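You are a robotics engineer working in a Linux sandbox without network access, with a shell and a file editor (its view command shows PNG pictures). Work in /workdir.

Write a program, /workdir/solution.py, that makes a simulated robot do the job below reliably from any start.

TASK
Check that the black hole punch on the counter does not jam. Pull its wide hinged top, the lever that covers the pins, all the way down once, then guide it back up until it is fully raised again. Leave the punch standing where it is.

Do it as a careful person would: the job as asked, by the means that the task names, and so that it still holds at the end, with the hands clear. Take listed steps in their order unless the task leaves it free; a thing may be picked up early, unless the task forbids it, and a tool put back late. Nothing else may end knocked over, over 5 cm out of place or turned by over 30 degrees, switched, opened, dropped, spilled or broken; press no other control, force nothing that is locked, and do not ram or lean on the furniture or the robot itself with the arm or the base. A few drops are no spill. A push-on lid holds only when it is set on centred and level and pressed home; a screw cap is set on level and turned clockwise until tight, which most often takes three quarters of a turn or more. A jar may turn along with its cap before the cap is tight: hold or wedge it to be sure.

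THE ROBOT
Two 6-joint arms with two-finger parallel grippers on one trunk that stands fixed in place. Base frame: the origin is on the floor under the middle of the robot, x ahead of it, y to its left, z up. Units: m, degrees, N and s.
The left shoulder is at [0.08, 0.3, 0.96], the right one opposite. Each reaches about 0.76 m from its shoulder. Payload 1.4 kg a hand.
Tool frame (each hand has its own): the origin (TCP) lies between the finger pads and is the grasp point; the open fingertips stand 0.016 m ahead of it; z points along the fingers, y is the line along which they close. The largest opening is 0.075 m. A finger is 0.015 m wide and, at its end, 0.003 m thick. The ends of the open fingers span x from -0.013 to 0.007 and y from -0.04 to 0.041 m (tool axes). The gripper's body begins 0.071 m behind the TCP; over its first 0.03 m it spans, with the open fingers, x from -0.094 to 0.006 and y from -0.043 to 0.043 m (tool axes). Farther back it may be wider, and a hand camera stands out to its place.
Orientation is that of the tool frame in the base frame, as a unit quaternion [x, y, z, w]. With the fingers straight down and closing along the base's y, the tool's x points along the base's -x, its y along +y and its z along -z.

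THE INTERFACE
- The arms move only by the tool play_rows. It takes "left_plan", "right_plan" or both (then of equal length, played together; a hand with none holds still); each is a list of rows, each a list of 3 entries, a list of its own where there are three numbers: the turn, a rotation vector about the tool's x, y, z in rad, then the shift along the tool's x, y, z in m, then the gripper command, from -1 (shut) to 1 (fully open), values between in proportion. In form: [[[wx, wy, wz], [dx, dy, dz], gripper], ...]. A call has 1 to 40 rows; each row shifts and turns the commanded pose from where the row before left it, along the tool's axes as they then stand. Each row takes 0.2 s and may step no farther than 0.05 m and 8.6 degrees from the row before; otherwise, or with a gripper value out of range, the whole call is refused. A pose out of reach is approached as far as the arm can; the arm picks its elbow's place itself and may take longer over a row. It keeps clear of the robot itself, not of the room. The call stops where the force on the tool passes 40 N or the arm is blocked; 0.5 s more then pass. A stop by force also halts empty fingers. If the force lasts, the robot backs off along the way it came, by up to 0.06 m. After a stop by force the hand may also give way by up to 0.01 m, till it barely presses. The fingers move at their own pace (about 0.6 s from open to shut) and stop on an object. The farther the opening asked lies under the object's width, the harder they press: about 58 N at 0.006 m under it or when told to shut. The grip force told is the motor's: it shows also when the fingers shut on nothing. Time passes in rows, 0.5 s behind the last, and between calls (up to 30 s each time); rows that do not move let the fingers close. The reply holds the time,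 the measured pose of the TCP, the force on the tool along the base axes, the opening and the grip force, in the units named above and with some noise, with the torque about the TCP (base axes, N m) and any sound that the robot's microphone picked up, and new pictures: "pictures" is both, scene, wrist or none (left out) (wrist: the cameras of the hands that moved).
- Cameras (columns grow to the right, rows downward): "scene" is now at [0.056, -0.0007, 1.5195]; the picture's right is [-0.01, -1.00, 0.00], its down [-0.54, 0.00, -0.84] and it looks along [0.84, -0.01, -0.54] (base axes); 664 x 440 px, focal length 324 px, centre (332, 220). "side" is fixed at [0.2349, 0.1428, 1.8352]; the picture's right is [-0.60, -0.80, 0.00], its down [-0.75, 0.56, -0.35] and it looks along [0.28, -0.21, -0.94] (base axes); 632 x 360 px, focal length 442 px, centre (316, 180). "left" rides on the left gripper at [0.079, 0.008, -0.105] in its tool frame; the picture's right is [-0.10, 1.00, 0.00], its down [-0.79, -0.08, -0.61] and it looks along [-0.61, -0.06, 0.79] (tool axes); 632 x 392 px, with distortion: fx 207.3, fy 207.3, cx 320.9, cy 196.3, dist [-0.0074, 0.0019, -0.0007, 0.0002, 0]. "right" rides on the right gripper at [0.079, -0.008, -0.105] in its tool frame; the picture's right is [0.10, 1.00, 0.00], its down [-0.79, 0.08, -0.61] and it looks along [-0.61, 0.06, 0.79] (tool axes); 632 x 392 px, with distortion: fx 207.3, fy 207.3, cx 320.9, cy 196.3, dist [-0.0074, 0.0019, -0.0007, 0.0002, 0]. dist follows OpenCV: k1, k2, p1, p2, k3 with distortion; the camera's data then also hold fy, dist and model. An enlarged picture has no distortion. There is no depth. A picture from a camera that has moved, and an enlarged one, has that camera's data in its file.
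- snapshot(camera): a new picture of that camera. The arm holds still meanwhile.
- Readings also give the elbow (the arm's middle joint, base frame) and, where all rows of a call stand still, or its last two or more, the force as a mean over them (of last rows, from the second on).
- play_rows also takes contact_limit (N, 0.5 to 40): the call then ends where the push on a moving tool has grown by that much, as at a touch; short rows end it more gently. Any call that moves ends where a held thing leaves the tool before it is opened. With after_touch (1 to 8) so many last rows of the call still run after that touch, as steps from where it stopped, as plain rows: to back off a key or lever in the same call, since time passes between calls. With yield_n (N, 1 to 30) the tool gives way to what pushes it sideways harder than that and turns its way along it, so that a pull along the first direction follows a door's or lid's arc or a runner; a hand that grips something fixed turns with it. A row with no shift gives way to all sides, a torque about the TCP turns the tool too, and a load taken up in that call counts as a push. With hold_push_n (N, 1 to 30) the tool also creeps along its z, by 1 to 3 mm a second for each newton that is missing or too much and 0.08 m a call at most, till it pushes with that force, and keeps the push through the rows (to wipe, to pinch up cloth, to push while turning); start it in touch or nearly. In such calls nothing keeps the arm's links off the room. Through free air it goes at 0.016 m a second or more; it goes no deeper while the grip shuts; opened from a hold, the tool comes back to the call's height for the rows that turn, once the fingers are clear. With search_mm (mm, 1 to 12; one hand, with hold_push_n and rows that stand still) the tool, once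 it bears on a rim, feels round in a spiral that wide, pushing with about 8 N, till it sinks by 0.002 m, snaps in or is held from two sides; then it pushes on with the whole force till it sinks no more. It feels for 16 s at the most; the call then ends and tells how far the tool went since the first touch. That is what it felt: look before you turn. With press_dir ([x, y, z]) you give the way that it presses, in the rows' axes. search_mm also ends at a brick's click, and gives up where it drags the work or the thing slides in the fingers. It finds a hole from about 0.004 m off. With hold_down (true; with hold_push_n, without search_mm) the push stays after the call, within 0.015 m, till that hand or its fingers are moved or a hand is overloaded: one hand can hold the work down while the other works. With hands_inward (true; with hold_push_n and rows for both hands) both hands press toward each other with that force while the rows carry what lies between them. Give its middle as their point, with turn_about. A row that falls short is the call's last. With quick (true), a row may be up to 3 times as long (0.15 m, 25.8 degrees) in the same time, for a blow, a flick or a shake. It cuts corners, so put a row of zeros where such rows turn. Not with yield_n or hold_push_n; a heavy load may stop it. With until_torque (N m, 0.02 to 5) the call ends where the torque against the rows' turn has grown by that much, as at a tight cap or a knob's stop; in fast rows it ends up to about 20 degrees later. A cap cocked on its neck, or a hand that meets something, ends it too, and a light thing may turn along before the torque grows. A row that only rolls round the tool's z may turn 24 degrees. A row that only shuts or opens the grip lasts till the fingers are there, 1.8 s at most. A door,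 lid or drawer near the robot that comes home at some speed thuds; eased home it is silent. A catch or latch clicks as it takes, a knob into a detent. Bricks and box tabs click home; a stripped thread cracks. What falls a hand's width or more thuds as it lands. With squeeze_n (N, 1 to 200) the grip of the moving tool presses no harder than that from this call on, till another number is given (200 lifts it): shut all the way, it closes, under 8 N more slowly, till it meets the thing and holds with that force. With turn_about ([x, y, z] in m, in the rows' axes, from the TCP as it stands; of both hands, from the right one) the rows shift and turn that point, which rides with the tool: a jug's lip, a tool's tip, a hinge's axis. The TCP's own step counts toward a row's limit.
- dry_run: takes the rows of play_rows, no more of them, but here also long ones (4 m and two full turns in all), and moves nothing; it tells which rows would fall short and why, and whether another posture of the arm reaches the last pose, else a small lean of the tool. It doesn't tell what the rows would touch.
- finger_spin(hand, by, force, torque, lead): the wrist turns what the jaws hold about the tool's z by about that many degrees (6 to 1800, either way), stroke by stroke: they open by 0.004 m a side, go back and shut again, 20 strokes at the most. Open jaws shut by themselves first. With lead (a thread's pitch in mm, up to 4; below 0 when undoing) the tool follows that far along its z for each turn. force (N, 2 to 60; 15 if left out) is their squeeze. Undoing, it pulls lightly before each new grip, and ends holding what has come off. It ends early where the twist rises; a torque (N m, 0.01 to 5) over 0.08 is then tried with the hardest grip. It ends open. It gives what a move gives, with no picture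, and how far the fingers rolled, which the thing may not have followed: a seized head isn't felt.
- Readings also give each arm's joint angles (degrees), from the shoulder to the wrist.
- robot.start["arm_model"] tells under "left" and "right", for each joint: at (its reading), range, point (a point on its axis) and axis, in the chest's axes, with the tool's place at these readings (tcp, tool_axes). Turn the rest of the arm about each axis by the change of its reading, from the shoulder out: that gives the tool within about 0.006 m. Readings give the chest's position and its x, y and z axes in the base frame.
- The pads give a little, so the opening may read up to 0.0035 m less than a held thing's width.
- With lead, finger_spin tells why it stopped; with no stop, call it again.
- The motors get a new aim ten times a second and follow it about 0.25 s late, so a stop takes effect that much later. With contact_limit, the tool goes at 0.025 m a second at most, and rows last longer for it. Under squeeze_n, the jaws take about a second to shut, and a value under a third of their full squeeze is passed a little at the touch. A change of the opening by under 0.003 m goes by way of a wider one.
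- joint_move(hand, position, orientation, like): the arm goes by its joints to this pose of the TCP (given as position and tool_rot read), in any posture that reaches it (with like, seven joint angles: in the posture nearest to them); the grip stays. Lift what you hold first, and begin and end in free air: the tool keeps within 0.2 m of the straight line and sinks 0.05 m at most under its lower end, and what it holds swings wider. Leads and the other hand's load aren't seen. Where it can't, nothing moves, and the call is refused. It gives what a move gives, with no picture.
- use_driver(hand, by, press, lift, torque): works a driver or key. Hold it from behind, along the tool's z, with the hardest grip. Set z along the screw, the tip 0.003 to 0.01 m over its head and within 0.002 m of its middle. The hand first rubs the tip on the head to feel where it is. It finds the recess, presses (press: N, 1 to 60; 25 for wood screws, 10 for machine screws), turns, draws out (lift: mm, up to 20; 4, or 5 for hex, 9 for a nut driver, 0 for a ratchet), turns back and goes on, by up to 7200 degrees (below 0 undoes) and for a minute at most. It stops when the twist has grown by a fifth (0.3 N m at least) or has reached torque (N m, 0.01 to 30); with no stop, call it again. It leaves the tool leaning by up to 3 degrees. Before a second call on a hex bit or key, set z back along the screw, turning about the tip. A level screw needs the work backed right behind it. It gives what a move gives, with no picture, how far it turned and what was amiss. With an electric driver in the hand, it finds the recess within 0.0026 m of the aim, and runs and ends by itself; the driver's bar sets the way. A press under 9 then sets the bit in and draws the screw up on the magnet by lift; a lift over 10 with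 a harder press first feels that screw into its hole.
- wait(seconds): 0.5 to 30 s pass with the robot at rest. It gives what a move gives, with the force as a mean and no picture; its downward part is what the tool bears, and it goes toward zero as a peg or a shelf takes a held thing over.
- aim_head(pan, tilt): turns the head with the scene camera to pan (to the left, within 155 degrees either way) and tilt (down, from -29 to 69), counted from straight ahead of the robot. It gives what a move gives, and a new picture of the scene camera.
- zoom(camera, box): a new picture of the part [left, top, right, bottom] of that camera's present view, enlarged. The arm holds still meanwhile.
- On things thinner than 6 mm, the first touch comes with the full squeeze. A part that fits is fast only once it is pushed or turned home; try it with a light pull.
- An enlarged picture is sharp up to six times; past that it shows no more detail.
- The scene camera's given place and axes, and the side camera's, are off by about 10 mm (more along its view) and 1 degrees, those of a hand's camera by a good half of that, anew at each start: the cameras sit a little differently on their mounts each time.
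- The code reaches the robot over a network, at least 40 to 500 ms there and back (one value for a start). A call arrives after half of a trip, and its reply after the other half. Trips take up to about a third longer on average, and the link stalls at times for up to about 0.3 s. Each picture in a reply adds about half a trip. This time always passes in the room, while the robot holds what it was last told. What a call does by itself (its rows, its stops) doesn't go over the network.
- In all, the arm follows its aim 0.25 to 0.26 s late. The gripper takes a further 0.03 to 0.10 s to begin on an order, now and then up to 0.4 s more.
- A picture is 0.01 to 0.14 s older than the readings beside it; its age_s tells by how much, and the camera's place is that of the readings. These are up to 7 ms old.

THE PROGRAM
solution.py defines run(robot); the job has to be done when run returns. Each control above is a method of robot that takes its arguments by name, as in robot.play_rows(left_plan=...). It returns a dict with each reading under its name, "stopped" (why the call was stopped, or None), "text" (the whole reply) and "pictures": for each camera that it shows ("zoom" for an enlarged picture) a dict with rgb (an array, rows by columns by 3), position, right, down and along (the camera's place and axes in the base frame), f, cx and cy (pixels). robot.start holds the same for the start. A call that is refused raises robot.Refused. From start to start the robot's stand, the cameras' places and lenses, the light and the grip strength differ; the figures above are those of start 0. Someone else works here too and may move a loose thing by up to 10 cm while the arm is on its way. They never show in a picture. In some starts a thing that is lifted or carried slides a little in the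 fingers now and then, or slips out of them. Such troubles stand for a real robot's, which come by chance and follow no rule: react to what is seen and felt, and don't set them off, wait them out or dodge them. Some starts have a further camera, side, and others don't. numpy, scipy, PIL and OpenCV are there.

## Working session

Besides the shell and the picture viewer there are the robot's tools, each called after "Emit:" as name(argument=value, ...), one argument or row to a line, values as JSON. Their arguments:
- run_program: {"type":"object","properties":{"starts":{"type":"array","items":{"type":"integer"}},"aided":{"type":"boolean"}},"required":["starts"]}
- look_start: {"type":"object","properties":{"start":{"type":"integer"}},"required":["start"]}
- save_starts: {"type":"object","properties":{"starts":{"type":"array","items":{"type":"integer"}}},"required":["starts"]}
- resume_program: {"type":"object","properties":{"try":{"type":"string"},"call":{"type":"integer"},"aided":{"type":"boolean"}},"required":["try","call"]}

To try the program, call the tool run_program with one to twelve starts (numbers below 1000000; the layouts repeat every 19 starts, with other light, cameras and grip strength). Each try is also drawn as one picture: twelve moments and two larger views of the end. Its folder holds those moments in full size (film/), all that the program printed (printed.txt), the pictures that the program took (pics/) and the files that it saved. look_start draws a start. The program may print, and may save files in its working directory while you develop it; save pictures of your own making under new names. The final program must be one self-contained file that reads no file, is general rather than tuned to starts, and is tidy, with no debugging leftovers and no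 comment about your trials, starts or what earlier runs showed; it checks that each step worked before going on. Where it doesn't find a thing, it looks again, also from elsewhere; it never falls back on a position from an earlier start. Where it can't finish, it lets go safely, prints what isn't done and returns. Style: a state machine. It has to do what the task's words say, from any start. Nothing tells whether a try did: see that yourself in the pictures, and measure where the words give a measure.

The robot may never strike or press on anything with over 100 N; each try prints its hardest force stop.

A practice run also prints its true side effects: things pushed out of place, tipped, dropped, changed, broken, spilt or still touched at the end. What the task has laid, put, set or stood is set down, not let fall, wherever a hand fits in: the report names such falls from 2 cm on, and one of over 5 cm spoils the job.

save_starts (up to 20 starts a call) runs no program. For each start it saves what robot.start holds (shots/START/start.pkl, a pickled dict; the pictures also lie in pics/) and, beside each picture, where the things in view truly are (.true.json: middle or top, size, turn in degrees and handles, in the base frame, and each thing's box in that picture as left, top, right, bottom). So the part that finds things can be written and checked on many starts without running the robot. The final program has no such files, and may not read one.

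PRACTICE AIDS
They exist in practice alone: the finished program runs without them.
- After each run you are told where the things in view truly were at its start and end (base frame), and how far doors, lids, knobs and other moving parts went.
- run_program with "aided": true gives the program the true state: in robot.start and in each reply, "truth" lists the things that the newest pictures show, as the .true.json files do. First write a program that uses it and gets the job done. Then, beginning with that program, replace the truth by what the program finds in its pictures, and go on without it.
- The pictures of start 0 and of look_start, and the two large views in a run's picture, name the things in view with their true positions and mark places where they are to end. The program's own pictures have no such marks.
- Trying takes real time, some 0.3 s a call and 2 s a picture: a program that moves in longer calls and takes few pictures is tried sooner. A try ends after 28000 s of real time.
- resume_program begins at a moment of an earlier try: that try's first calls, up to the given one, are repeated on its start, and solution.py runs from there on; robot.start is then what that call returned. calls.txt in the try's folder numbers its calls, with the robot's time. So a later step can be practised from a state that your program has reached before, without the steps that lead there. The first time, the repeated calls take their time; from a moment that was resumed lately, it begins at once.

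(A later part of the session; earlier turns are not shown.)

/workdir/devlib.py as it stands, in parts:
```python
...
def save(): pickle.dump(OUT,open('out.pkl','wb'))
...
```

Emit:
run_program(
  starts=[4001,4002,4003,4004,4005,4006,4007,4008,4009,4010,4011,4012],
)

```text
start 4001: the program ran to its end; ended at 50 s after 16 calls; force stops 0; side effects: none; picture: runs/046_start4001/film.png
truly, at the start (base frame, m): hole punch lever middle [0.67, -0.03, 0.968], turned to -0.0 degrees (shut 0.0, open 16.0); kitchen scale tare button middle [0.622, -0.325, 0.929], slid to -0.0 (shut 0.0, open 0.002); marker pen middle [0.648, 0.33, 0.919], turned -20.0 degrees; kitchen scale middle [0.708, -0.27, 0.919], turned -90.0 degrees; button middle [0.648, -0.55, 0.912], turned 0.0 degrees; wire handle middle [0.77, 0.178, 0.935], turned to 0.0 degrees (shut 0.0, open 155.0); backing card middle [0.678, 0.58, 0.91], turned -85.0 degrees; hole punch middle [0.67, -0.02, 0.929], turned 0.0 degrees; clip jaw middle [0.784, 0.196, 0.935], turned to -0.0 degrees (shut 0.0, open 38.0); binder clip middle [0.791, 0.194, 0.935], turned 80.0 degrees; wire handle middle [0.805, 0.172, 0.935], turned to 0.0 degrees (shut 0.0, open 155.0); top right counter drawer middle [0.774, -0.493, 0.778], slid to 0.0 (shut 0.0, open 0.475)
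truly, at the end (base frame, m): hole punch lever middle [0.672, -0.028, 0.968], turned to -0.0 degrees (shut 0.0, open 16.0); kitchen scale tare button middle [0.622, -0.325, 0.929], slid to -0.0 (shut 0.0, open 0.002); marker pen middle [0.648, 0.33, 0.919], turned -20.0 degrees; kitchen scale middle [0.708, -0.27, 0.919], turned -90.0 degrees; button middle [0.648, -0.55, 0.912], turned 0.0 degrees; wire handle middle [0.77, 0.178, 0.935], turned to 0.0 degrees (shut 0.0, open 155.0); backing card middle [0.678, 0.58, 0.91], turned -85.0 degrees; clip jaw middle [0.784, 0.196, 0.935], turned to -0.0 degrees (shut 0.0, open 38.0); hole punch middle [0.672, -0.018, 0.929], turned 0.0 degrees; binder clip middle [0.791, 0.194, 0.935], turned 80.0 degrees; wire handle middle [0.805, 0.172, 0.935], turned to 0.0 degrees (shut 0.0, open 155.0)
truly, parts that move: hole punch lever turns from 0 (shut) to 16 (open) degrees: -0 at the start, -0 to 16 on the way, -0 at the end; kitchen scale tare button slides from 0 (shut) to 2 (open) mm: -0 at the start, -0 to -0 on the way, -0 at the end; wire handle turns from 0 (shut) to 155 (open) degrees: 0 at the start, 0 to 0 on the way, 0 at the end; clip jaw turns from 0 (shut) to 38 (open) degrees: -0 at the start, -0 to -0 on the way, -0 at the end; wire handle turns from 0 (shut) to 155 (open) degrees: 0 at the start, 0 to 0 on the way, 0 at the end; top right counter drawer slides from 0 (shut) to 475 (open) mm: 0 at the start, 0 to 0 on the way, 0 at the end
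The lever went all the way down and is fully raised again: the punch does not jam.

start 4002: the program ran to its end; ended at 60 s after 18 calls; force stops 0; side effects: none; picture: runs/046_start4002/film.png
truly, at the start (base frame, m): hole punch lever middle [0.67, 0.02, 0.968], turned to -0.0 degrees (shut 0.0, open 16.0); kitchen scale tare button middle [0.622, -0.275, 0.929], slid to -0.0 (shut 0.0, open 0.002); marker pen middle [0.648, 0.38, 0.919], turned -20.0 degrees; button middle [0.648, -0.5, 0.912], turned 0.0 degrees; kitchen scale middle [0.708, -0.22, 0.919], turned -90.0 degrees; hole punch middle [0.67, 0.03, 0.929], turned 0.0 degrees; wire handle middle [0.77, 0.228, 0.935], turned to 0.0 degrees (shut 0.0, open 155.0); clip jaw middle [0.784, 0.246, 0.935], turned to -0.0 degrees (shut 0.0, open 38.0); binder clip middle [0.791, 0.244, 0.935], turned 80.0 degrees; top right counter drawer middle [0.774, -0.443, 0.778], slid to 0.0 (shut 0.0, open 0.475); wire handle middle [0.805, 0.222, 0.935], turned to 0.0 degrees (shut 0.0, open 155.0); backing card middle [0.678, 0.63, 0.91], turned -85.0 degrees; thread spool middle [0.668, -0.65, 0.931], turned 0.0 degrees; small bowl middle [0.818, -0.44, 0.945], turned 0.0 degrees; right counter cupboard door middle [0.577, 0.148, 0.51], turned to 0.0 degrees (shut 0.0, open 94.0)
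truly, at the end (base frame, m): hole punch lever middle [0.672, 0.022, 0.968], turned to -0.0 degrees (shut 0.0, open 16.0); kitchen scale tare button middle [0.622, -0.275, 0.929], slid to -0.0 (shut 0.0, open 0.002); marker pen middle [0.648, 0.38, 0.919], turned -20.0 degrees; kitchen scale middle [0.708, -0.22, 0.919], turned -90.0 degrees; button middle [0.648, -0.5, 0.912], turned 0.0 degrees; hole punch middle [0.672, 0.032, 0.929], turned 0.0 degrees; wire handle middle [0.77, 0.228, 0.935], turned to 0.0 degrees (shut 0.0, open 155.0); clip jaw middle [0.784, 0.246, 0.935], turned to -0.0 degrees (shut 0.0, open 38.0); binder clip middle [0.791, 0.244, 0.935], turned 80.0 degrees; wire handle middle [0.805, 0.222, 0.935], turned to 0.0 degrees (shut 0.0, open 155.0); backing card middle [0.678, 0.63, 0.91], turned -85.0 degrees; small bowl middle [0.818, -0.44, 0.945], turned 0.0 degrees; right counter cupboard door middle [0.577, 0.148, 0.51], turned to 0.0 degrees (shut 0.0, open 94.0)
truly, parts that move: hole punch lever turns from 0 (shut) to 16 (open) degrees: -0 at the start, -0 to 16 on the way, -0 at the end; kitchen scale tare button slides from 0 (shut) to 2 (open) mm: -0 at the start, -0 to -0 on the way, -0 at the end; wire handle turns from 0 (shut) to 155 (open) degrees: 0 at the start, 0 to 0 on the way, 0 at the end; clip jaw turns from 0 (shut) to 38 (open) degrees: -0 at the start, -0 to -0 on the way, -0 at the end; top right counter drawer slides from 0 (shut) to 475 (open) mm: 0 at the start, 0 to 0 on the way, 0 at the end; wire handle turns from 0 (shut) to 155 (open) degrees: 0 at the start, 0 to 0 on the way, 0 at the end; right counter cupboard door turns from 0 (shut) to 94 (open) degrees: 0 at the start, 0 to 0 on the way, 0 at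 the end
The lever went all the way down and is fully raised again: the punch does not jam.

start 4003: the program ran to its end; ended at 50 s after 16 calls; force stops 0; side effects: none; picture: runs/046_start4003/film.png
truly, at the start (base frame, m): hole punch lever middle [0.72, 0.02, 0.968], turned to -0.0 degrees (shut 0.0, open 16.0); kitchen scale tare button middle [0.672, -0.275, 0.929], slid to -0.0 (shut 0.0, open 0.002); marker pen middle [0.698, 0.38, 0.919], turned -20.0 degrees; button middle [0.698, -0.5, 0.912], turned 0.0 degrees; kitchen scale middle [0.758, -0.22, 0.919], turned -90.0 degrees; hole punch middle [0.72, 0.03, 0.929], turned 0.0 degrees; clip jaw middle [0.834, 0.246, 0.935], turned to -0.0 degrees (shut 0.0, open 38.0)
truly, at the end (base frame, m): hole punch lever middle [0.723, 0.022, 0.968], turned to -0.0 degrees (shut 0.0, open 16.0); kitchen scale tare button middle [0.672, -0.275, 0.929], slid to -0.0 (shut 0.0, open 0.002); marker pen middle [0.698, 0.38, 0.919], turned -20.0 degrees; button middle [0.698, -0.5, 0.912], turned 0.0 degrees; kitchen scale middle [0.758, -0.22, 0.919], turned -90.0 degrees; hole punch middle [0.724, 0.033, 0.929], turned -1.0 degrees; wire handle middle [0.82, 0.228, 0.935], turned to 0.0 degrees (shut 0.0, open 155.0); clip jaw middle [0.834, 0.246, 0.935], turned to -0.0 degrees (shut 0.0, open 38.0)
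truly, parts that move: hole punch lever turns from 0 (shut) to 16 (open) degrees: -0 at the start, -0 to 16 on the way, -0 at the end; kitchen scale tare button slides from 0 (shut) to 2 (open) mm: -0 at the start, -0 to -0 on the way, -0 at the end; clip jaw turns from 0 (shut) to 38 (open) degrees: -0 at the start, -0 to -0 on the way, -0 at the end; wire handle turns from 0 (shut) to 155 (open) degrees: 0 at the start, 0 to 0 on the way, 0 at the end; wire handle turns from 0 (shut) to 155 (open) degrees: 0 at the start, 0 to 0 on the way, 0 at the end; wire handle turns from 0 (shut) to 155 (open) degrees: 0 at the start, 0 to 0 on the way, 0 at the end
The lever went all the way down and is fully raised again: the punch does not jam.

start 4004: the program ran to its end; ended at 43 s after 15 calls; force stops 0; side effects: none; picture: runs/046_start4004/film.png
truly, at the start (base frame, m): hole punch lever middle [0.67, -0.03, 0.968], turned to -0.0 degrees (shut 0.0, open 16.0); kitchen scale tare button middle [0.622, -0.325, 0.929], slid to -0.0 (shut 0.0, open 0.002); marker pen middle [0.648, 0.33, 0.919], turned -20.0 degrees; kitchen scale middle [0.708, -0.27, 0.919], turned -90.0 degrees; button middle [0.648, -0.55, 0.912], turned 0.0 degrees; backing card middle [0.678, 0.58, 0.91], turned -85.0 degrees; wire handle middle [0.77, 0.178, 0.935], turned to 0.0 degrees (shut 0.0, open 155.0); hole punch middle [0.67, -0.02, 0.929], turned 0.0 degrees; clip jaw middle [0.784, 0.196, 0.935], turned to -0.0 degrees (shut 0.0, open 38.0); binder clip middle [0.791, 0.194, 0.935], turned 80.0 degrees; wire handle middle [0.805, 0.172, 0.935], turned to 0.0 degrees (shut 0.0, open 155.0); top right counter drawer middle [0.774, -0.493, 0.778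], slid to 0.0 (shut 0.0, open 0.475)
truly, at the end (base frame, m): hole punch lever middle [0.672, -0.029, 0.968], turned to -0.0 degrees (shut 0.0, open 16.0); kitchen scale tare button middle [0.622, -0.325, 0.929], slid to -0.0 (shut 0.0, open 0.002); marker pen middle [0.648, 0.33, 0.919], turned -20.0 degrees; kitchen scale middle [0.708, -0.27, 0.919], turned -90.0 degrees; button middle [0.648, -0.55, 0.912], turned 0.0 degrees; backing card middle [0.678, 0.58, 0.91], turned -85.0 degrees; wire handle middle [0.77, 0.178, 0.935], turned to 0.0 degrees (shut 0.0, open 155.0); clip jaw middle [0.784, 0.196, 0.935], turned to -0.0 degrees (shut 0.0, open 38.0); hole punch middle [0.672, -0.018, 0.929], turned 0.0 degrees; binder clip middle [0.791, 0.194, 0.935], turned 80.0 degrees; wire handle middle [0.805, 0.172, 0.935], turned to 0.0 degrees (shut 0.0, open 155.0)
truly, parts that move: hole punch lever turns from 0 (shut) to 16 (open) degrees: -0 at the start, -0 to 16 on the way, -0 at the end; kitchen scale tare button slides from 0 (shut) to 2 (open) mm: -0 at the start, -0 to -0 on the way, -0 at the end; wire handle turns from 0 (shut) to 155 (open) degrees: 0 at the start, 0 to 0 on the way, 0 at the end; clip jaw turns from 0 (shut) to 38 (open) degrees: -0 at the start, -0 to -0 on the way, -0 at the end; wire handle turns from 0 (shut) to 155 (open) degrees: 0 at the start, 0 to 0 on the way, 0 at the end; top right counter drawer slides from 0 (shut) to 475 (open) mm: 0 at the start, 0 to 0 on the way, 0 at the end
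The lever went all the way down and is fully raised again: the punch does not jam.

start 4005: the program ran to its end; ended at 47 s after 15 calls; force stops 0; side effects: none; picture: runs/046_start4005/film.png
truly, at the start (base frame, m): hole punch lever middle [0.67, 0.02, 0.968], turned to -0.0 degrees (shut 0.0, open 16.0); kitchen scale tare button middle [0.622, -0.275, 0.929], slid to -0.0 (shut 0.0, open 0.002); marker pen middle [0.648, 0.38, 0.919], turned -20.0 degrees; kitchen scale middle [0.708, -0.22, 0.919], turned -90.0 degrees; button middle [0.648, -0.5, 0.912], turned 0.0 degrees; hole punch middle [0.67, 0.03, 0.929], turned 0.0 degrees; wire handle middle [0.77, 0.228, 0.935], turned to 0.0 degrees (shut 0.0, open 155.0); clip jaw middle [0.784, 0.246, 0.935], turned to -0.0 degrees (shut 0.0, open 38.0); binder clip middle [0.791, 0.244, 0.935], turned 80.0 degrees; top right counter drawer middle [0.774, -0.443, 0.778], slid to 0.0 (shut 0.0, open 0.475); wire handle middle [0.805, 0.222, 0.935], turned to 0.0 degrees (shut 0.0, open 155.0); backing card middle [0.678, 0.63, 0.91], turned -85.0 degrees; small bowl middle [0.818, -0.44, 0.945], turned 0.0 degrees; thread spool middle [0.668, -0.65, 0.931], turned 0.0 degrees; right counter cupboard door middle [0.577, 0.148, 0.51], turned to 0.0 degrees (shut 0.0, open 94.0)
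truly, at the end (base frame, m): hole punch lever middle [0.675, 0.025, 0.968], turned to -0.0 degrees (shut 0.0, open 16.0); kitchen scale tare button middle [0.622, -0.275, 0.929], slid to -0.0 (shut 0.0, open 0.002); marker pen middle [0.648, 0.38, 0.919], turned -20.0 degrees; kitchen scale middle [0.708, -0.22, 0.919], turned -90.0 degrees; button middle [0.648, -0.5, 0.912], turned 0.0 degrees; hole punch middle [0.676, 0.035, 0.929], turned -6.0 degrees; wire handle middle [0.77, 0.228, 0.935], turned to 0.0 degrees (shut 0.0, open 155.0); clip jaw middle [0.784, 0.246, 0.935], turned to -0.0 degrees (shut 0.0, open 38.0); binder clip middle [0.791, 0.244, 0.935], turned 80.0 degrees; wire handle middle [0.805, 0.222, 0.935], turned to 0.0 degrees (shut 0.0, open 155.0); backing card middle [0.678, 0.63, 0.91], turned -85.0 degrees; small bowl middle [0.818, -0.44, 0.945], turned 0.0 degrees; right counter cupboard door middle [0.577, 0.148, 0.51], turned to 0.0 degrees (shut 0.0, open 94.0)
truly, parts that move: hole punch lever turns from 0 (shut) to 16 (open) degrees: -0 at the start, -0 to 16 on the way, -0 at the end; kitchen scale tare button slides from 0 (shut) to 2 (open) mm: -0 at the start, -0 to -0 on the way, -0 at the end; wire handle turns from 0 (shut) to 155 (open) degrees: 0 at the start, 0 to 0 on the way, 0 at the end; clip jaw turns from 0 (shut) to 38 (open) degrees: -0 at the start, -0 to -0 on the way, -0 at the end; top right counter drawer slides from 0 (shut) to 475 (open) mm: 0 at the start, 0 to 0 on the way, 0 at the end; wire handle turns from 0 (shut) to 155 (open) degrees: 0 at the start, 0 to 0 on the way, 0 at the end; right counter cupboard door turns from 0 (shut) to 94 (open) degrees: 0 at the start, 0 to 0 on the way, 0 at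 the end
The lever went all the way down and is fully raised again: the punch does not jam.

start 4006: the program ran to its end; ended at 49 s after 15 calls; force stops 0; side effects: none; picture: runs/046_start4006/film.png
truly, at the start (base frame, m): hole punch lever middle [0.72, 0.02, 0.968], turned to -0.0 degrees (shut 0.0, open 16.0); kitchen scale tare button middle [0.672, -0.275, 0.929], slid to -0.0 (shut 0.0, open 0.002); marker pen middle [0.698, 0.38, 0.919], turned -20.0 degrees; button middle [0.698, -0.5, 0.912], turned 0.0 degrees; kitchen scale middle [0.758, -0.22, 0.919], turned -90.0 degrees; hole punch middle [0.72, 0.03, 0.929], turned 0.0 degrees; wire handle middle [0.82, 0.228, 0.935], turned to 0.0 degrees (shut 0.0, open 155.0); clip jaw middle [0.834, 0.246, 0.935], turned to -0.0 degrees (shut 0.0, open 38.0)
truly, at the end (base frame, m): hole punch lever middle [0.722, 0.021, 0.968], turned to -0.0 degrees (shut 0.0, open 16.0); kitchen scale tare button middle [0.672, -0.275, 0.929], slid to -0.0 (shut 0.0, open 0.002); marker pen middle [0.698, 0.38, 0.919], turned -20.0 degrees; button middle [0.698, -0.5, 0.912], turned 0.0 degrees; kitchen scale middle [0.758, -0.22, 0.919], turned -90.0 degrees; hole punch middle [0.722, 0.031, 0.929], turned -1.0 degrees; wire handle middle [0.82, 0.228, 0.935], turned to 0.0 degrees (shut 0.0, open 155.0); clip jaw middle [0.834, 0.246, 0.935], turned to -0.0 degrees (shut 0.0, open 38.0)
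truly, parts that move: hole punch lever turns from 0 (shut) to 16 (open) degrees: -0 at the start, -0 to 15.9 on the way, -0 at the end; kitchen scale tare button slides from 0 (shut) to 2 (open) mm: -0 at the start, -0 to -0 on the way, -0 at the end; wire handle turns from 0 (shut) to 155 (open) degrees: 0 at the start, 0 to 0 on the way, 0 at the end; clip jaw turns from 0 (shut) to 38 (open) degrees: -0 at the start, -0 to -0 on the way, -0 at the end; wire handle turns from 0 (shut) to 155 (open) degrees: 0 at the start, 0 to 0 on the way, 0 at the end; wire handle turns from 0 (shut) to 155 (open) degrees: 0 at the start, 0 to 0 on the way, 0 at the end
The lever went all the way down and is fully raised again: the punch does not jam.

start 4007: the program ran to its end; ended at 49 s after 17 calls; force stops 0; side effects: none; picture: runs/046_start4007/film.png
truly, at the start (base frame, m): hole punch lever middle [0.67, -0.03, 0.968], turned to -0.0 degrees (shut 0.0, open 16.0); kitchen scale tare button middle [0.622, -0.325, 0.929], slid to -0.0 (shut 0.0, open 0.002); marker pen middle [0.648, 0.33, 0.919], turned -20.0 degrees; kitchen scale middle [0.708, -0.27, 0.919], turned -90.0 degrees; button middle [0.648, -0.55, 0.912], turned 0.0 degrees; wire handle middle [0.77, 0.178, 0.935], turned to 0.0 degrees (shut 0.0, open 155.0); backing card middle [0.678, 0.58, 0.91], turned -85.0 degrees; hole punch middle [0.67, -0.02, 0.929], turned 0.0 degrees; clip jaw middle [0.784, 0.196, 0.935], turned to -0.0 degrees (shut 0.0, open 38.0); binder clip middle [0.791, 0.194, 0.935], turned 80.0 degrees; top right counter drawer middle [0.774, -0.493, 0.778], slid to 0.0 (shut 0.0, open 0.475)
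truly, at the end (base frame, m): hole punch lever middle [0.672, -0.028, 0.968], turned to -0.0 degrees (shut 0.0, open 16.0); kitchen scale tare button middle [0.622, -0.325, 0.929], slid to -0.0 (shut 0.0, open 0.002); marker pen middle [0.648, 0.33, 0.919], turned -20.0 degrees; kitchen scale middle [0.708, -0.27, 0.919], turned -90.0 degrees; button middle [0.648, -0.55, 0.912], turned 0.0 degrees; wire handle middle [0.77, 0.178, 0.935], turned to 0.0 degrees (shut 0.0, open 155.0); backing card middle [0.678, 0.58, 0.91], turned -85.0 degrees; clip jaw middle [0.784, 0.196, 0.935], turned to -0.0 degrees (shut 0.0, open 38.0); hole punch middle [0.672, -0.018, 0.929], turned 0.0 degrees; binder clip middle [0.791, 0.194, 0.935], turned 80.0 degrees; wire handle middle [0.805, 0.172, 0.935], turned to 0.0 degrees (shut 0.0, open 155.0)
truly, parts that move: hole punch lever turns from 0 (shut) to 16 (open) degrees: -0 at the start, -0 to 16 on the way, -0 at the end; kitchen scale tare button slides from 0 (shut) to 2 (open) mm: -0 at the start, -0 to -0 on the way, -0 at the end; wire handle turns from 0 (shut) to 155 (open) degrees: 0 at the start, 0 to 0 on the way, 0 at the end; clip jaw turns from 0 (shut) to 38 (open) degrees: -0 at the start, -0 to -0 on the way, -0 at the end; top right counter drawer slides from 0 (shut) to 475 (open) mm: 0 at the start, 0 to 0 on the way, 0 at the end; wire handle turns from 0 (shut) to 155 (open) degrees: 0 at the start, 0 to 0 on the way, 0 at the end; wire handle turns from 0 (shut) to 155 (open) degrees: 0 at the start, 0 to 0 on the way, 0 at the end
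The lever went all the way down and is fully raised again: the punch does not jam.

start 4008: the program ran to its end; ended at 105 s after 34 calls; force stops 0; side effects: none; picture: runs/046_start4008/film.png
truly, at the start (base frame, m): hole punch lever middle [0.67, -0.03, 0.968], turned to -0.0 degrees (shut 0.0, open 16.0); kitchen scale tare button middle [0.622, -0.325, 0.929], slid to -0.0 (shut 0.0, open 0.002); marker pen middle [0.648, 0.33, 0.919], turned -20.0 degrees; kitchen scale middle [0.708, -0.27, 0.919], turned -90.0 degrees; button middle [0.648, -0.55, 0.912], turned 0.0 degrees; wire handle middle [0.77, 0.178, 0.935], turned to 0.0 degrees (shut 0.0, open 155.0); backing card middle [0.678, 0.58, 0.91], turned -85.0 degrees; hole punch middle [0.67, -0.02, 0.929], turned 0.0 degrees; clip jaw middle [0.784, 0.196, 0.935], turned to -0.0 degrees (shut 0.0, open 38.0); binder clip middle [0.791, 0.194, 0.935], turned 80.0 degrees; top right counter drawer middle [0.774, -0.493, 0.778], slid to 0.0 (shut 0.0, open 0.475)
truly, at the end (base frame, m): hole punch lever middle [0.675, -0.023, 0.968], turned to -0.0 degrees (shut 0.0, open 16.0); kitchen scale tare button middle [0.622, -0.325, 0.929], slid to -0.0 (shut 0.0, open 0.002); marker pen middle [0.648, 0.33, 0.919], turned -20.0 degrees; kitchen scale middle [0.708, -0.27, 0.919], turned -90.0 degrees; button middle [0.648, -0.55, 0.912], turned 0.0 degrees; wire handle middle [0.77, 0.178, 0.935], turned to 0.0 degrees (shut 0.0, open 155.0); backing card middle [0.678, 0.58, 0.91], turned -85.0 degrees; clip jaw middle [0.784, 0.196, 0.935], turned to -0.0 degrees (shut 0.0, open 38.0); hole punch middle [0.676, -0.012, 0.929], turned -2.0 degrees; binder clip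 middle [0.791, 0.194, 0.935], turned 80.0 degrees; wire handle middle [0.805, 0.172, 0.935], turned to 0.0 degrees (shut 0.0, open 155.0)
truly, parts that move: hole punch lever turns from 0 (shut) to 16 (open) degrees: -0 at the start, -0 to 16 on the way, -0 at the end; kitchen scale tare button slides from 0 (shut) to 2 (open) mm: -0 at the start, -0 to -0 on the way, -0 at the end; wire handle turns from 0 (shut) to 155 (open) degrees: 0 at the start, 0 to 0 on the way, 0 at the end; clip jaw turns from 0 (shut) to 38 (open) degrees: -0 at the start, -0 to -0 on the way, -0 at the end; top right counter drawer slides from 0 (shut) to 475 (open) mm: 0 at the start, 0 to 0 on the way, 0 at the end; wire handle turns from 0 (shut) to 155 (open) degrees: 0 at the start, 0 to 0 on the way, 0 at the end; wire handle turns from 0 (shut) to 155 (open) degrees: 0 at the start, 0 to 0 on the way, 0 at the end
The lever went all the way down and is fully raised again: the punch does not jam.

start 4009: the program ran to its end; ended at 54 s after 19 calls; force stops 0; side effects: none; picture: runs/046_start4009/film.png
truly, at the start (base frame, m): hole punch lever middle [0.67, 0.02, 0.968], turned to -0.0 degrees (shut 0.0, open 16.0); kitchen scale tare button middle [0.622, -0.275, 0.929], slid to -0.0 (shut 0.0, open 0.002); marker pen middle [0.648, 0.38, 0.919], turned -20.0 degrees; kitchen scale middle [0.708, -0.22, 0.919], turned -90.0 degrees; button middle [0.648, -0.5, 0.912], turned 0.0 degrees; hole punch middle [0.67, 0.03, 0.929], turned 0.0 degrees; wire handle middle [0.77, 0.228, 0.935], turned to 0.0 degrees (shut 0.0, open 155.0); clip jaw middle [0.784, 0.246, 0.935], turned to -0.0 degrees (shut 0.0, open 38.0); binder clip middle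 [0.791, 0.244, 0.935], turned 80.0 degrees; top right counter drawer middle [0.774, -0.443, 0.778], slid to 0.0 (shut 0.0, open 0.475); backing card middle [0.678, 0.63, 0.91], turned -85.0 degrees; thread spool middle [0.668, -0.65, 0.931], turned 0.0 degrees; small bowl middle [0.818, -0.44, 0.945], turned 0.0 degrees; right counter cupboard door middle [0.577, 0.148, 0.51], turned to 0.0 degrees (shut 0.0, open 94.0)
truly, at the end (base frame, m): hole punch lever middle [0.672, 0.023, 0.968], turned to -0.0 degrees (shut 0.0, open 16.0); kitchen scale tare button middle [0.622, -0.275, 0.929], slid to -0.0 (shut 0.0, open 0.002); marker pen middle [0.648, 0.38, 0.919], turned -20.0 degrees; kitchen scale middle [0.708, -0.22, 0.919], turned -90.0 degrees; button middle [0.648, -0.5, 0.912], turned 0.0 degrees; hole punch middle [0.672, 0.033, 0.929], turned 1.0 degrees; wire handle middle [0.77, 0.228, 0.935], turned to 0.0 degrees (shut 0.0, open 155.0); clip jaw middle [0.784, 0.246, 0.935], turned to -0.0 degrees (shut 0.0, open 38.0); binder clip middle [0.791, 0.244, 0.935], turned 80.0 degrees; wire handle middle [0.805, 0.222, 0.935], turned to 0.0 degrees (shut 0.0, open 155.0); backing card middle [0.678, 0.63, 0.91], turned -85.0 degrees; small bowl middle [0.818, -0.44, 0.945], turned 0.0 degrees; right counter cupboard door middle [0.577, 0.148, 0.51], turned to 0.0 degrees (shut 0.0, open 94.0)
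truly, parts that move: hole punch lever turns from 0 (shut) to 16 (open) degrees: -0 at the start, -0 to 16 on the way, -0 at the end; kitchen scale tare button slides from 0 (shut) to 2 (open) mm: -0 at the start, -0 to -0 on the way, -0 at the end; wire handle turns from 0 (shut) to 155 (open) degrees: 0 at the start, 0 to 0 on the way, 0 at the end; clip jaw turns from 0 (shut) to 38 (open) degrees: -0 at the start, -0 to -0 on the way, -0 at the end; top right counter drawer slides from 0 (shut) to 475 (open) mm: 0 at the start, 0 to 0 on the way, 0 at the end; right counter cupboard door turns from 0 (shut) to 94 (open) degrees: 0 at the start, 0 to 0 on the way, 0 at the end; wire handle turns from 0 (shut) to 155 (open) degrees: 0 at the start, 0 to 0 on the way, 0 at the end; wire handle turns from 0 (shut) to 155 (open) degrees: 0 at the start, 0 to 0 on the way, 0 at the end
The lever went all the way down and is fully raised again: the punch does not jam.

start 4010: the program ran to its end; ended at 53 s after 17 calls; force stops 0; side effects: none; picture: runs/046_start4010/film.png
truly, at the start (base frame, m): hole punch lever middle [0.72, 0.02, 0.968], turned to -0.0 degrees (shut 0.0, open 16.0); kitchen scale tare button middle [0.672, -0.275, 0.929], slid to -0.0 (shut 0.0, open 0.002); marker pen middle [0.698, 0.38, 0.919], turned -20.0 degrees; button middle [0.698, -0.5, 0.912], turned 0.0 degrees; kitchen scale middle [0.758, -0.22, 0.919], turned -90.0 degrees; hole punch middle [0.72, 0.03, 0.929], turned 0.0 degrees; wire handle middle [0.82, 0.228, 0.935], turned to 0.0 degrees (shut 0.0, open 155.0); clip jaw middle [0.834, 0.246, 0.935], turned to -0.0 degrees (shut 0.0, open 38.0)
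truly, at the end (base frame, m): hole punch lever middle [0.722, 0.022, 0.968], turned to -0.0 degrees (shut 0.0, open 16.0); kitchen scale tare button middle [0.672, -0.275, 0.929], slid to -0.0 (shut 0.0, open 0.002); marker pen middle [0.698, 0.38, 0.919], turned -20.0 degrees; button middle [0.698, -0.5, 0.912], turned 0.0 degrees; kitchen scale middle [0.758, -0.22, 0.919], turned -90.0 degrees; hole punch middle [0.722, 0.033, 0.929], turned 0.0 degrees; wire handle middle [0.82, 0.228, 0.935], turned to 0.0 degrees (shut 0.0, open 155.0); clip jaw middle [0.834, 0.246, 0.935], turned to -0.0 degrees (shut 0.0, open 38.0)
truly, parts that move: hole punch lever turns from 0 (shut) to 16 (open) degrees: -0 at the start, -0 to 16 on the way, -0 at the end; kitchen scale tare button slides from 0 (shut) to 2 (open) mm: -0 at the start, -0 to -0 on the way, -0 at the end; wire handle turns from 0 (shut) to 155 (open) degrees: 0 at the start, 0 to 0 on the way, 0 at the end; clip jaw turns from 0 (shut) to 38 (open) degrees: -0 at the start, -0 to -0 on the way, -0 at the end; wire handle turns from 0 (shut) to 155 (open) degrees: 0 at the start, 0 to 0 on the way, 0 at the end; wire handle turns from 0 (shut) to 155 (open) degrees: 0 at the start, 0 to 0 on the way, 0 at the end
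The lever went all the way down and is fully raised again: the punch does not jam.

start 4011: the program ran to its end; ended at 50 s after 15 calls; force stops 0; side effects: none; picture: runs/046_start4011/film.png
truly, at the start (base frame, m): hole punch lever middle [0.67, -0.03, 0.968], turned to -0.0 degrees (shut 0.0, open 16.0); kitchen scale tare button middle [0.622, -0.325, 0.929], slid to -0.0 (shut 0.0, open 0.002); marker pen middle [0.648, 0.33, 0.919], turned -20.0 degrees; kitchen scale middle [0.708, -0.27, 0.919], turned -90.0 degrees; button middle [0.648, -0.55, 0.912], turned 0.0 degrees; wire handle middle [0.77, 0.178, 0.935], turned to 0.0 degrees (shut 0.0, open 155.0); backing card middle [0.678, 0.58, 0.91], turned -85.0 degrees; hole punch middle [0.67, -0.02, 0.929], turned 0.0 degrees; clip jaw middle [0.784, 0.196, 0.935], turned to -0.0 degrees (shut 0.0, open 38.0); binder clip middle [0.791, 0.194, 0.935], turned 80.0 degrees; top right counter drawer middle [0.774, -0.493, 0.778], slid to 0.0 (shut 0.0, open 0.475)
truly, at the end (base frame, m): hole punch lever middle [0.673, -0.027, 0.968], turned to -0.0 degrees (shut 0.0, open 16.0); kitchen scale tare button middle [0.622, -0.325, 0.929], slid to -0.0 (shut 0.0, open 0.002); marker pen middle [0.648, 0.33, 0.919], turned -20.0 degrees; kitchen scale middle [0.708, -0.27, 0.919], turned -90.0 degrees; button middle [0.648, -0.55, 0.912], turned 0.0 degrees; wire handle middle [0.77, 0.178, 0.935], turned to 0.0 degrees (shut 0.0, open 155.0); backing card middle [0.678, 0.58, 0.91], turned -85.0 degrees; clip jaw middle [0.784, 0.196, 0.935], turned to -0.0 degrees (shut 0.0, open 38.0); hole punch middle [0.674, -0.017, 0.929], turned -2.0 degrees; binder clip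 middle [0.791, 0.194, 0.935], turned 80.0 degrees; wire handle middle [0.805, 0.172, 0.935], turned to 0.0 degrees (shut 0.0, open 155.0)
truly, parts that move: hole punch lever turns from 0 (shut) to 16 (open) degrees: -0 at the start, -0 to 16 on the way, -0 at the end; kitchen scale tare button slides from 0 (shut) to 2 (open) mm: -0 at the start, -0 to -0 on the way, -0 at the end; wire handle turns from 0 (shut) to 155 (open) degrees: 0 at the start, 0 to 0 on the way, 0 at the end; clip jaw turns from 0 (shut) to 38 (open) degrees: -0 at the start, -0 to -0 on the way, -0 at the end; top right counter drawer slides from 0 (shut) to 475 (open) mm: 0 at the start, 0 to 0 on the way, 0 at the end; wire handle turns from 0 (shut) to 155 (open) degrees: 0 at the start, 0 to 0 on the way, 0 at the end; wire handle turns from 0 (shut) to 155 (open) degrees: 0 at the start, 0 to 0 on the way, 0 at the end
The lever went all the way down and is fully raised again: the punch does not jam.

start 4012: the program ran to its end; ended at 54 s after 17 calls; force stops 0; side effects: none; picture: runs/046_start4012/film.png
truly, at the start (base frame, m): hole punch lever middle [0.67, 0.02, 0.968], turned to -0.0 degrees (shut 0.0, open 16.0); kitchen scale tare button middle [0.622, -0.275, 0.929], slid to -0.0 (shut 0.0, open 0.002); marker pen middle [0.648, 0.38, 0.919], turned -20.0 degrees; kitchen scale middle [0.708, -0.22, 0.919], turned -90.0 degrees; button middle [0.648, -0.5, 0.912], turned 0.0 degrees; hole punch middle [0.67, 0.03, 0.929], turned 0.0 degrees; clip jaw middle [0.784, 0.246, 0.935], turned to -0.0 degrees (shut 0.0, open 38.0); binder clip middle [0.791, 0.244, 0.935], turned 80.0 degrees; top right counter drawer middle [0.774, -0.443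, 0.778], slid to 0.0 (shut 0.0, open 0.475); backing card middle [0.678, 0.63, 0.91], turned -85.0 degrees; right counter cupboard door middle [0.577, 0.148, 0.51], turned to 0.0 degrees (shut 0.0, open 94.0); thread spool middle [0.668, -0.65, 0.931], turned 0.0 degrees; small bowl middle [0.818, -0.44, 0.945], turned 0.0 degrees
truly, at the end (base frame, m): hole punch lever middle [0.672, 0.022, 0.968], turned to -0.0 degrees (shut 0.0, open 16.0); kitchen scale tare button middle [0.622, -0.275, 0.929], slid to -0.0 (shut 0.0, open 0.002); marker pen middle [0.648, 0.38, 0.919], turned -20.0 degrees; kitchen scale middle [0.708, -0.22, 0.919], turned -90.0 degrees; button middle [0.648, -0.5, 0.912], turned 0.0 degrees; hole punch middle [0.672, 0.033, 0.929], turned -1.0 degrees; wire handle middle [0.77, 0.228, 0.935], turned to 0.0 degrees (shut 0.0, open 155.0); clip jaw middle [0.784, 0.246, 0.935], turned to -0.0 degrees (shut 0.0, open 38.0); binder clip middle [0.791, 0.244, 0.935], turned 80.0 degrees; wire handle middle [0.805, 0.222, 0.935], turned to 0.0 degrees (shut 0.0, open 155.0); backing card middle [0.678, 0.63, 0.91], turned -85.0 degrees; right counter cupboard door middle [0.577, 0.148, 0.51], turned to 0.0 degrees (shut 0.0, open 94.0); small bowl middle [0.818, -0.44, 0.945], turned 0.0 degrees
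truly, parts that move: hole punch lever turns from 0 (shut) to 16 (open) degrees: -0 at the start, -0 to 16 on the way, -0 at the end; kitchen scale tare button slides from 0 (shut) to 2 (open) mm: -0 at the start, -0 to -0 on the way, -0 at the end; clip jaw turns from 0 (shut) to 38 (open) degrees: -0 at the start, -0 to -0 on the way, -0 at the end; top right counter drawer slides from 0 (shut) to 475 (open) mm: 0 at the start, 0 to 0 on the way, 0 at the end; right counter cupboard door turns from 0 (shut) to 94 (open) degrees: 0 at the start, 0 to 0 on the way, 0 at the end; wire handle turns from 0 (shut) to 155 (open) degrees: 0 at the start, 0 to 0 on the way, 0 at the end; wire handle turns from 0 (shut) to 155 (open) degrees: 0 at the start, 0 to 0 on the way, 0 at the end
The lever went all the way down and is fully raised again: the punch does not jam.
```

```bash
cd /workdir && cut -c1-220 runs/046_start4008/calls.txt; ls runs/046_start4008/pics | tr '\n' ' '; echo; cat my/replay.py; cat devlog.py
```

```text
1 3.4 s aim_head
2 4.0 s zoom
3 8.6 s play_rows
4 9.7 s joint_move
5 15.3 s play_rows
6 18.1 s play_rows
7 20.9 s play_rows
8 23.6 s play_rows
9 26.5 s play_rows
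10 29.2 s play_rows
11 31.8 s play_rows
12 33.6 s play_rows
13 36.3 s play_rows
14 38.1 s play_rows
15 41.0 s play_rows
16 43.8 s play_rows
17 49.3 s play_rows
18 50.7 s aim_head
19 53.9 s aim_head
20 54.5 s zoom
21 59.0 s play_rows
22 60.1 s joint_move
23 65.9 s play_rows
24 68.7 s play_rows
25 71.5 s play_rows
26 74.3 s play_rows
27 77.1 s play_rows
28 78.9 s play_rows
29 81.8 s play_rows
30 86.7 s play_rows
31 93.2 s play_rows
32 95.6 s play_rows
33 98.5 s play_rows
34 104.6 s play_rows
000_left.json 000_left.png 000_right.json 000_right.png 000_scene.json 000_scene.png 000_side.json 000_side.png 001_scene.json 001_scene.png 002_zoom.json 002_zoom.png 006_right.json 006_right.png 008_right.json 008_right.png 009_right.json 009_right.png 011_right.json 011_right.png 012_right.json 012_right.png 015_right.json 015_right.png 021_right.json 021_right.png 026_scene.json 026_scene.png 027_scene.json 027_scene.png 028_zoom.json 028_zoom.png 032_right.json 032_right.png 034_right.json 034_right.png 035_right.json 035_right.png 037_right.json 037_right.png 038_right.json 038_right.png 042_right.json 042_right.png 044_right.json 044_right.png 047_right.json 047_right.png 
"""Replays a try's hand pictures through look_by_hand."""
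import sys, json, glob, types, pickle, numpy as np, cv2
from PIL import Image
sys.path.insert(0,'/workdir/my')
import sol as S
from scipy.spatial.transform import Rotation
np.set_printoptions(precision=1,suppress=True,linewidth=200)
st0=pickle.load(open('/workdir/shots/1/start.pkl','rb'))
def pic(f):
    j=json.load(open(f[:-4]+'.json')); j['rgb']=np.array(Image.open(f).convert('RGB')); return j
p0=st0['pictures']['right']; A0=Rotation.from_quat(st0['right_tool_rot']).as_matrix()
CAM=np.array([p0[n] for n in('right','down','along')])@A0; OFF=(np.array(p0['position'])-st0['right_position'])@A0
def reply(f,width):
    p=pic(f); C=np.array([p[n] for n in('right','down','along')]); A=Rotation.from_matrix(C.T@CAM)
    return {'pictures':{'right':p},'right_tool_rot':A.as_quat(),'right_position':np.array(p['position'])-A.apply(OFF),'right_width':width}
def setup(d):
    job=S.Job(types.SimpleNamespace(start=st0)); a=job.arm=job.arms[0]
    r=reply(d+'/pics/000_right.png',0.075)
    job.offsets['right']=S.finger_offset(S.View(r['pictures']['right']),*a.pose(r),0.075)
    g=S.punch_candidates(S.View(pic(d+'/pics/000_scene.png')))[0][1]
    v=S.View(pic(d+'/pics/002_zoom.png')); _,s=v.match(S.punch_shape,g,80,(0.92,0.96,1,1.04,1.08)); _,s=v.fit(S.punch_shape,s,[.05,.05,.05,.2,.01,.01,.01],10)
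    job.punch=s; job.level=Rotation.from_rotvec(s[3]*S.UP).as_matrix(); job.spot=S.lever_top(*S.GRIP_SPOT); a.opening=0.04
    return job
def overlay(job,t):
    a=job.arm; p=a.reply['pictures']['right']; v=S.View(p); v.origin-=a.pose(a.reply)[1]@job.offsets['right']
    im=cv2.resize((255*(p['rgb']/255.)**0.6).astype(np.uint8),None,fx=2,fy=2,interpolation=cv2.INTER_CUBIC)
    for q in v.outline(S.placed(S.punch_shape,job.punch))[2]: cv2.circle(im,tuple(np.round(2*q+.5).astype(int)),1,(0,255,0),-1)
    im=im[40:500,440:860].copy(); cv2.putText(im,t,(5,20),0,0.7,(255,255,0),2); return im
if __name__=='__main__':
    rows=[]
    for d in sys.argv[1:]:
        d='/workdir/runs/'+d; job=setup(d); print(d,1000*job.offsets['right'],1000*job.punch[:3]); ims=[]
        for f in sorted(glob.glob(d+'/pics/*_right.png'))[1:5]:
            job.arm.reply=reply(f,0.04); w=job.look_by_hand()
            print(f[-13:],1000*job.arm.reply['right_position'],None if w is None else -1000*w,1000*job.punch[:3],np.degrees(job.punch[3:])); ims.append(overlay(job,f[-13:-10]))
        rows.append(np.hstack(ims))
    Image.fromarray(np.vstack(rows)).save('/workdir/my/z.png')


# ======== development logging (not part of the final file)
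import pickle,time as _t
np.set_printoptions(precision=1,suppress=True,linewidth=200)
_OUT=[];_LOG=[]
def _L(*a): _LOG.append(' '.join(str(x) for x in a))
def _thing(r,n):
    l=[o for o in r.get('truth',[]) if o['name']==n]
    return l[0] if l else {}
def _wrap(name):
    f=getattr(Job,name)
    def g(self):
        self._s=name
        try: return f(self)
        except Exception as e: _L('!!',name,type(e).__name__,str(e)[:80]);raise
        finally:
            if name=='grip': _L('grip w',self.arm.width)
            if name=='choose_depth': _L('x',round(1000*self.spot[0],1))
            if name in('try_again','start_over'): _L('>>',name)
    g.__name__=name;setattr(Job,name,g)
for _n in 'find choose_hand calibrate reach align choose_depth touch grip pull guide_up release verify finish try_again start_over'.split(): _wrap(_n)
_fit=View.fit
def _f(self,*a):
    r=_fit(self,*a);View.sh.append(round(float(r[0]),2));return r
View.fit=_f;View.sh=[]
_lc=Job.look_closely
def _g(self,guess):
    r=_lc(self,guess);_L('zoom',round(r[0],2),1000*r[1][:3],np.degrees(r[1][3:]),'from',1000*guess[:3]);return r
Job.look_closely=_g
_lh=Job.look_by_hand
def _h(self,angle=0.):
    View.sh=[];ok=_lh(self,angle);w=self.way() if ok else None;a=self.arm;r=a.reply;_OUT.append((self._s,dict(r,fit=(self.offsets[a.hand],self.punch))))
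    x=''
    if self._s in('pull','guide_up','try_again','release'):
        dq=np.degrees(a.command-a.joints);pos=1000*np.linalg.norm(a.chain(a.command)[0]-a.pose(r)[0])
        x=f"F{self.load[0]:.1f} Fm {np.linalg.norm(r[a.hand+'_ft_force']):.1f} ex {pos-4*np.linalg.norm(r[a.hand+'_ft_force']):.0f} pos {pos:.0f} w {a.width} {'THUD' if 'thud' in r['text'] else ''}"
        if ok: x+=f' slip {-1000*self.way(self.punch[6])}'
    if self._s=='touch': x=f"{a.hand} q {np.degrees(a.joints).round().astype(int)} tilt {np.degrees(self.punch[3:6])} dz {1000*(self.punch[2]-.91):.0f}"
    if self._s=='verify': x=f"moved {1000*(self.punch[:3]-self.place)}"
    _L(self._s,View.sh,None if w is None else -1000*w,f'seen {np.degrees(self.punch[6]):.1f}',_thing(r,'hole punch lever').get('now',''),x,'REACH' if 'out of reach' in r['text'] else '')
    return ok
Job.look_by_hand=_h
def run(robot):
    t=_t.process_time()
    try: Job(robot).run()
    finally:
        _L('cpu',round(_t.process_time()-t,1));open('log.txt','w').write('\n'.join(_LOG)+'\n');pickle.dump(_OUT,open('out.pkl','wb'))
```

View /workdir/runs/046_start4008/film.png

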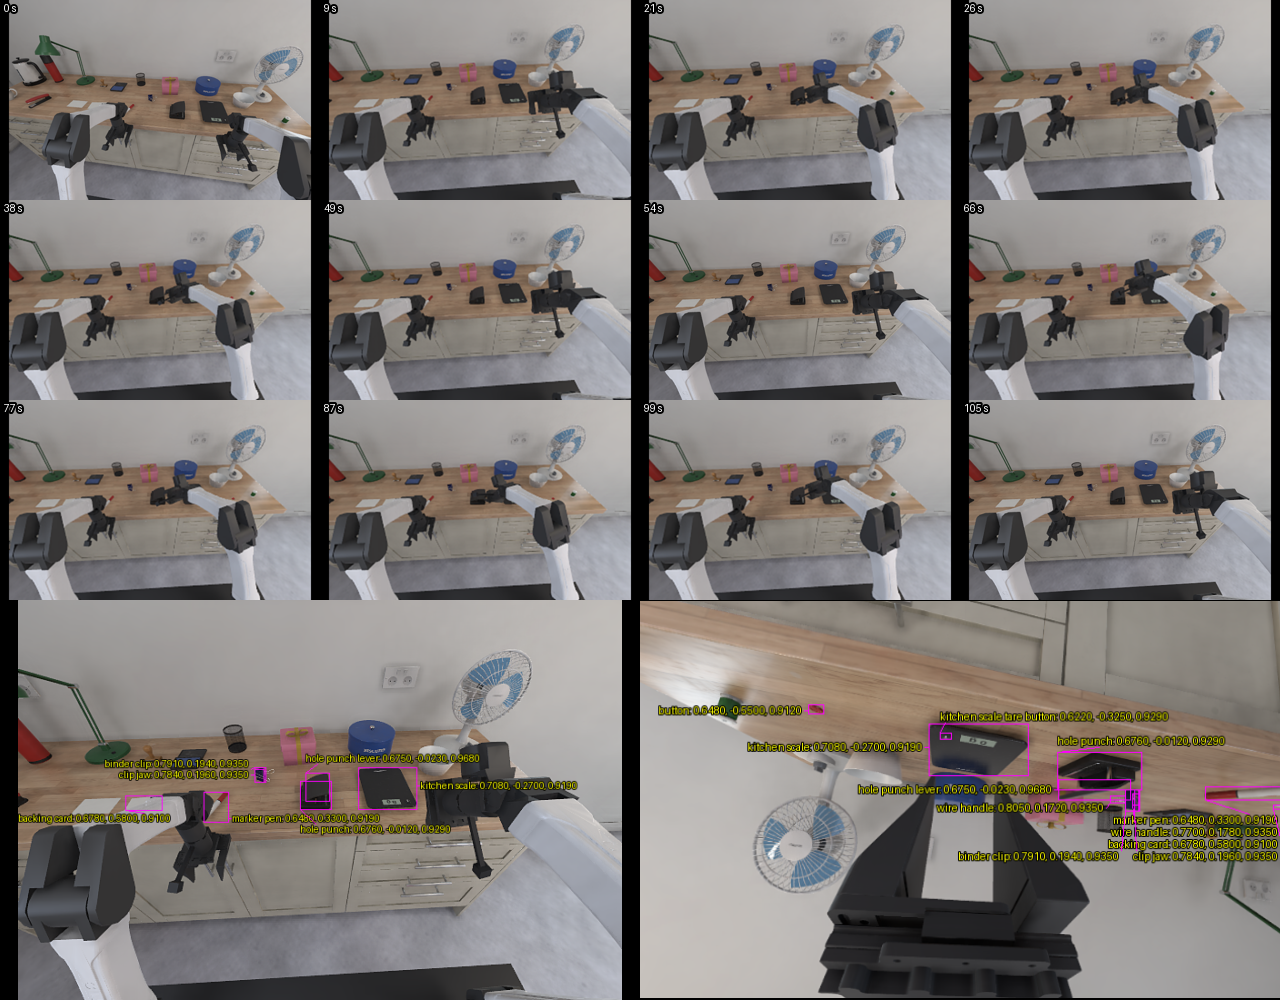

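```bash
cd /workdir && cat > my/sheet46.py <<'EOF'
import glob, numpy as np, cv2
from PIL import Image
def tile(f):
    im=np.array(Image.open(f).convert('RGB'))
    im=(255*(im/255.)**0.6).astype(np.uint8)[20:250,220:430]
    im=cv2.resize(im,None,fx=1.2,fy=1.2,interpolation=cv2.INTER_CUBIC)
    cv2.putText(im,f.split('start')[1][:4]+' '+f[-13:-10],(5,18),0,0.55,(255,255,0),2); return im
a=sorted(glob.glob('runs/046_start4008/pics/*_right.png'))[1:]
b=sorted(glob.glob('runs/046_start4005/pics/*_right.png'))[1:]
fs=a[2:7]+a[-5:]+b[-5:]
T=[tile(f) for f in fs]
Image.fromarray(np.vstack([np.hstack(T[i:i+5]) for i in range(0,15,5)])).save('my/sheet46.png')
EOF
python my/sheet46.py; cat runs/046_start4005/calls.txt
```

```text
1 3.0 s aim_head
2 3.4 s zoom
3 7.6 s play_rows
4 8.5 s joint_move
5 14.3 s play_rows
6 16.8 s play_rows
7 19.3 s play_rows
8 21.9 s play_rows
9 23.4 s play_rows
10 25.9 s play_rows
11 30.5 s play_rows
12 36.8 s play_rows
13 38.5 s play_rows
14 41.2 s play_rows
15 47.1 s play_rows
```

View /workdir/my/sheet46.png

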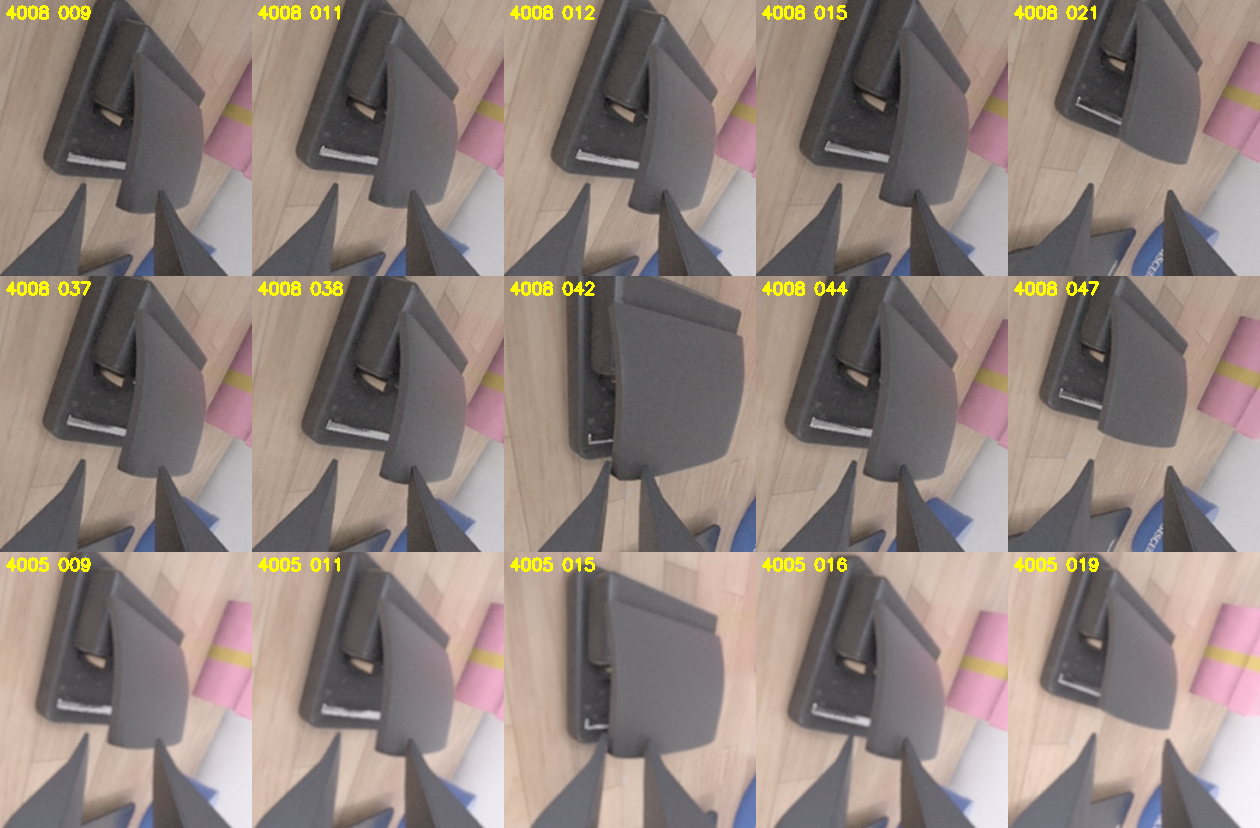

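```bash
cd /workdir && cat > my/sheet46b.py <<'EOF'
import glob, numpy as np, cv2
from PIL import Image
def tile(f):
    im=np.array(Image.open(f).convert('RGB'))
    im=np.ascontiguousarray((255*(im/255.)**0.6).astype(np.uint8)[20:250,220:430])
    cv2.putText(im,f.split('start')[1][:4]+' '+f[-13:-10],(5,18),0,0.55,(255,255,0),2); return im
ds=[d for d in sorted(glob.glob('runs/046_start*')) if d[-4:] not in('4005','4008')]
rows=[]
for grp in (ds[:5],ds[5:]):
    for k in (-3,-2):
        rows.append(np.hstack([tile(sorted(glob.glob(d+'/pics/*_right.png'))[k]) for d in grp]))
Image.fromarray(np.vstack(rows)).save('my/sheet46b.png')
EOF
python my/sheet46b.py; cat src/a_vision.py src/b_arm.py src/c_main.py | cmp - solution.py && echo "solution.py is the plain build"; tail -3 solution.py
```

```text
solution.py is the plain build

def run(robot):
    Job(robot).run()
```

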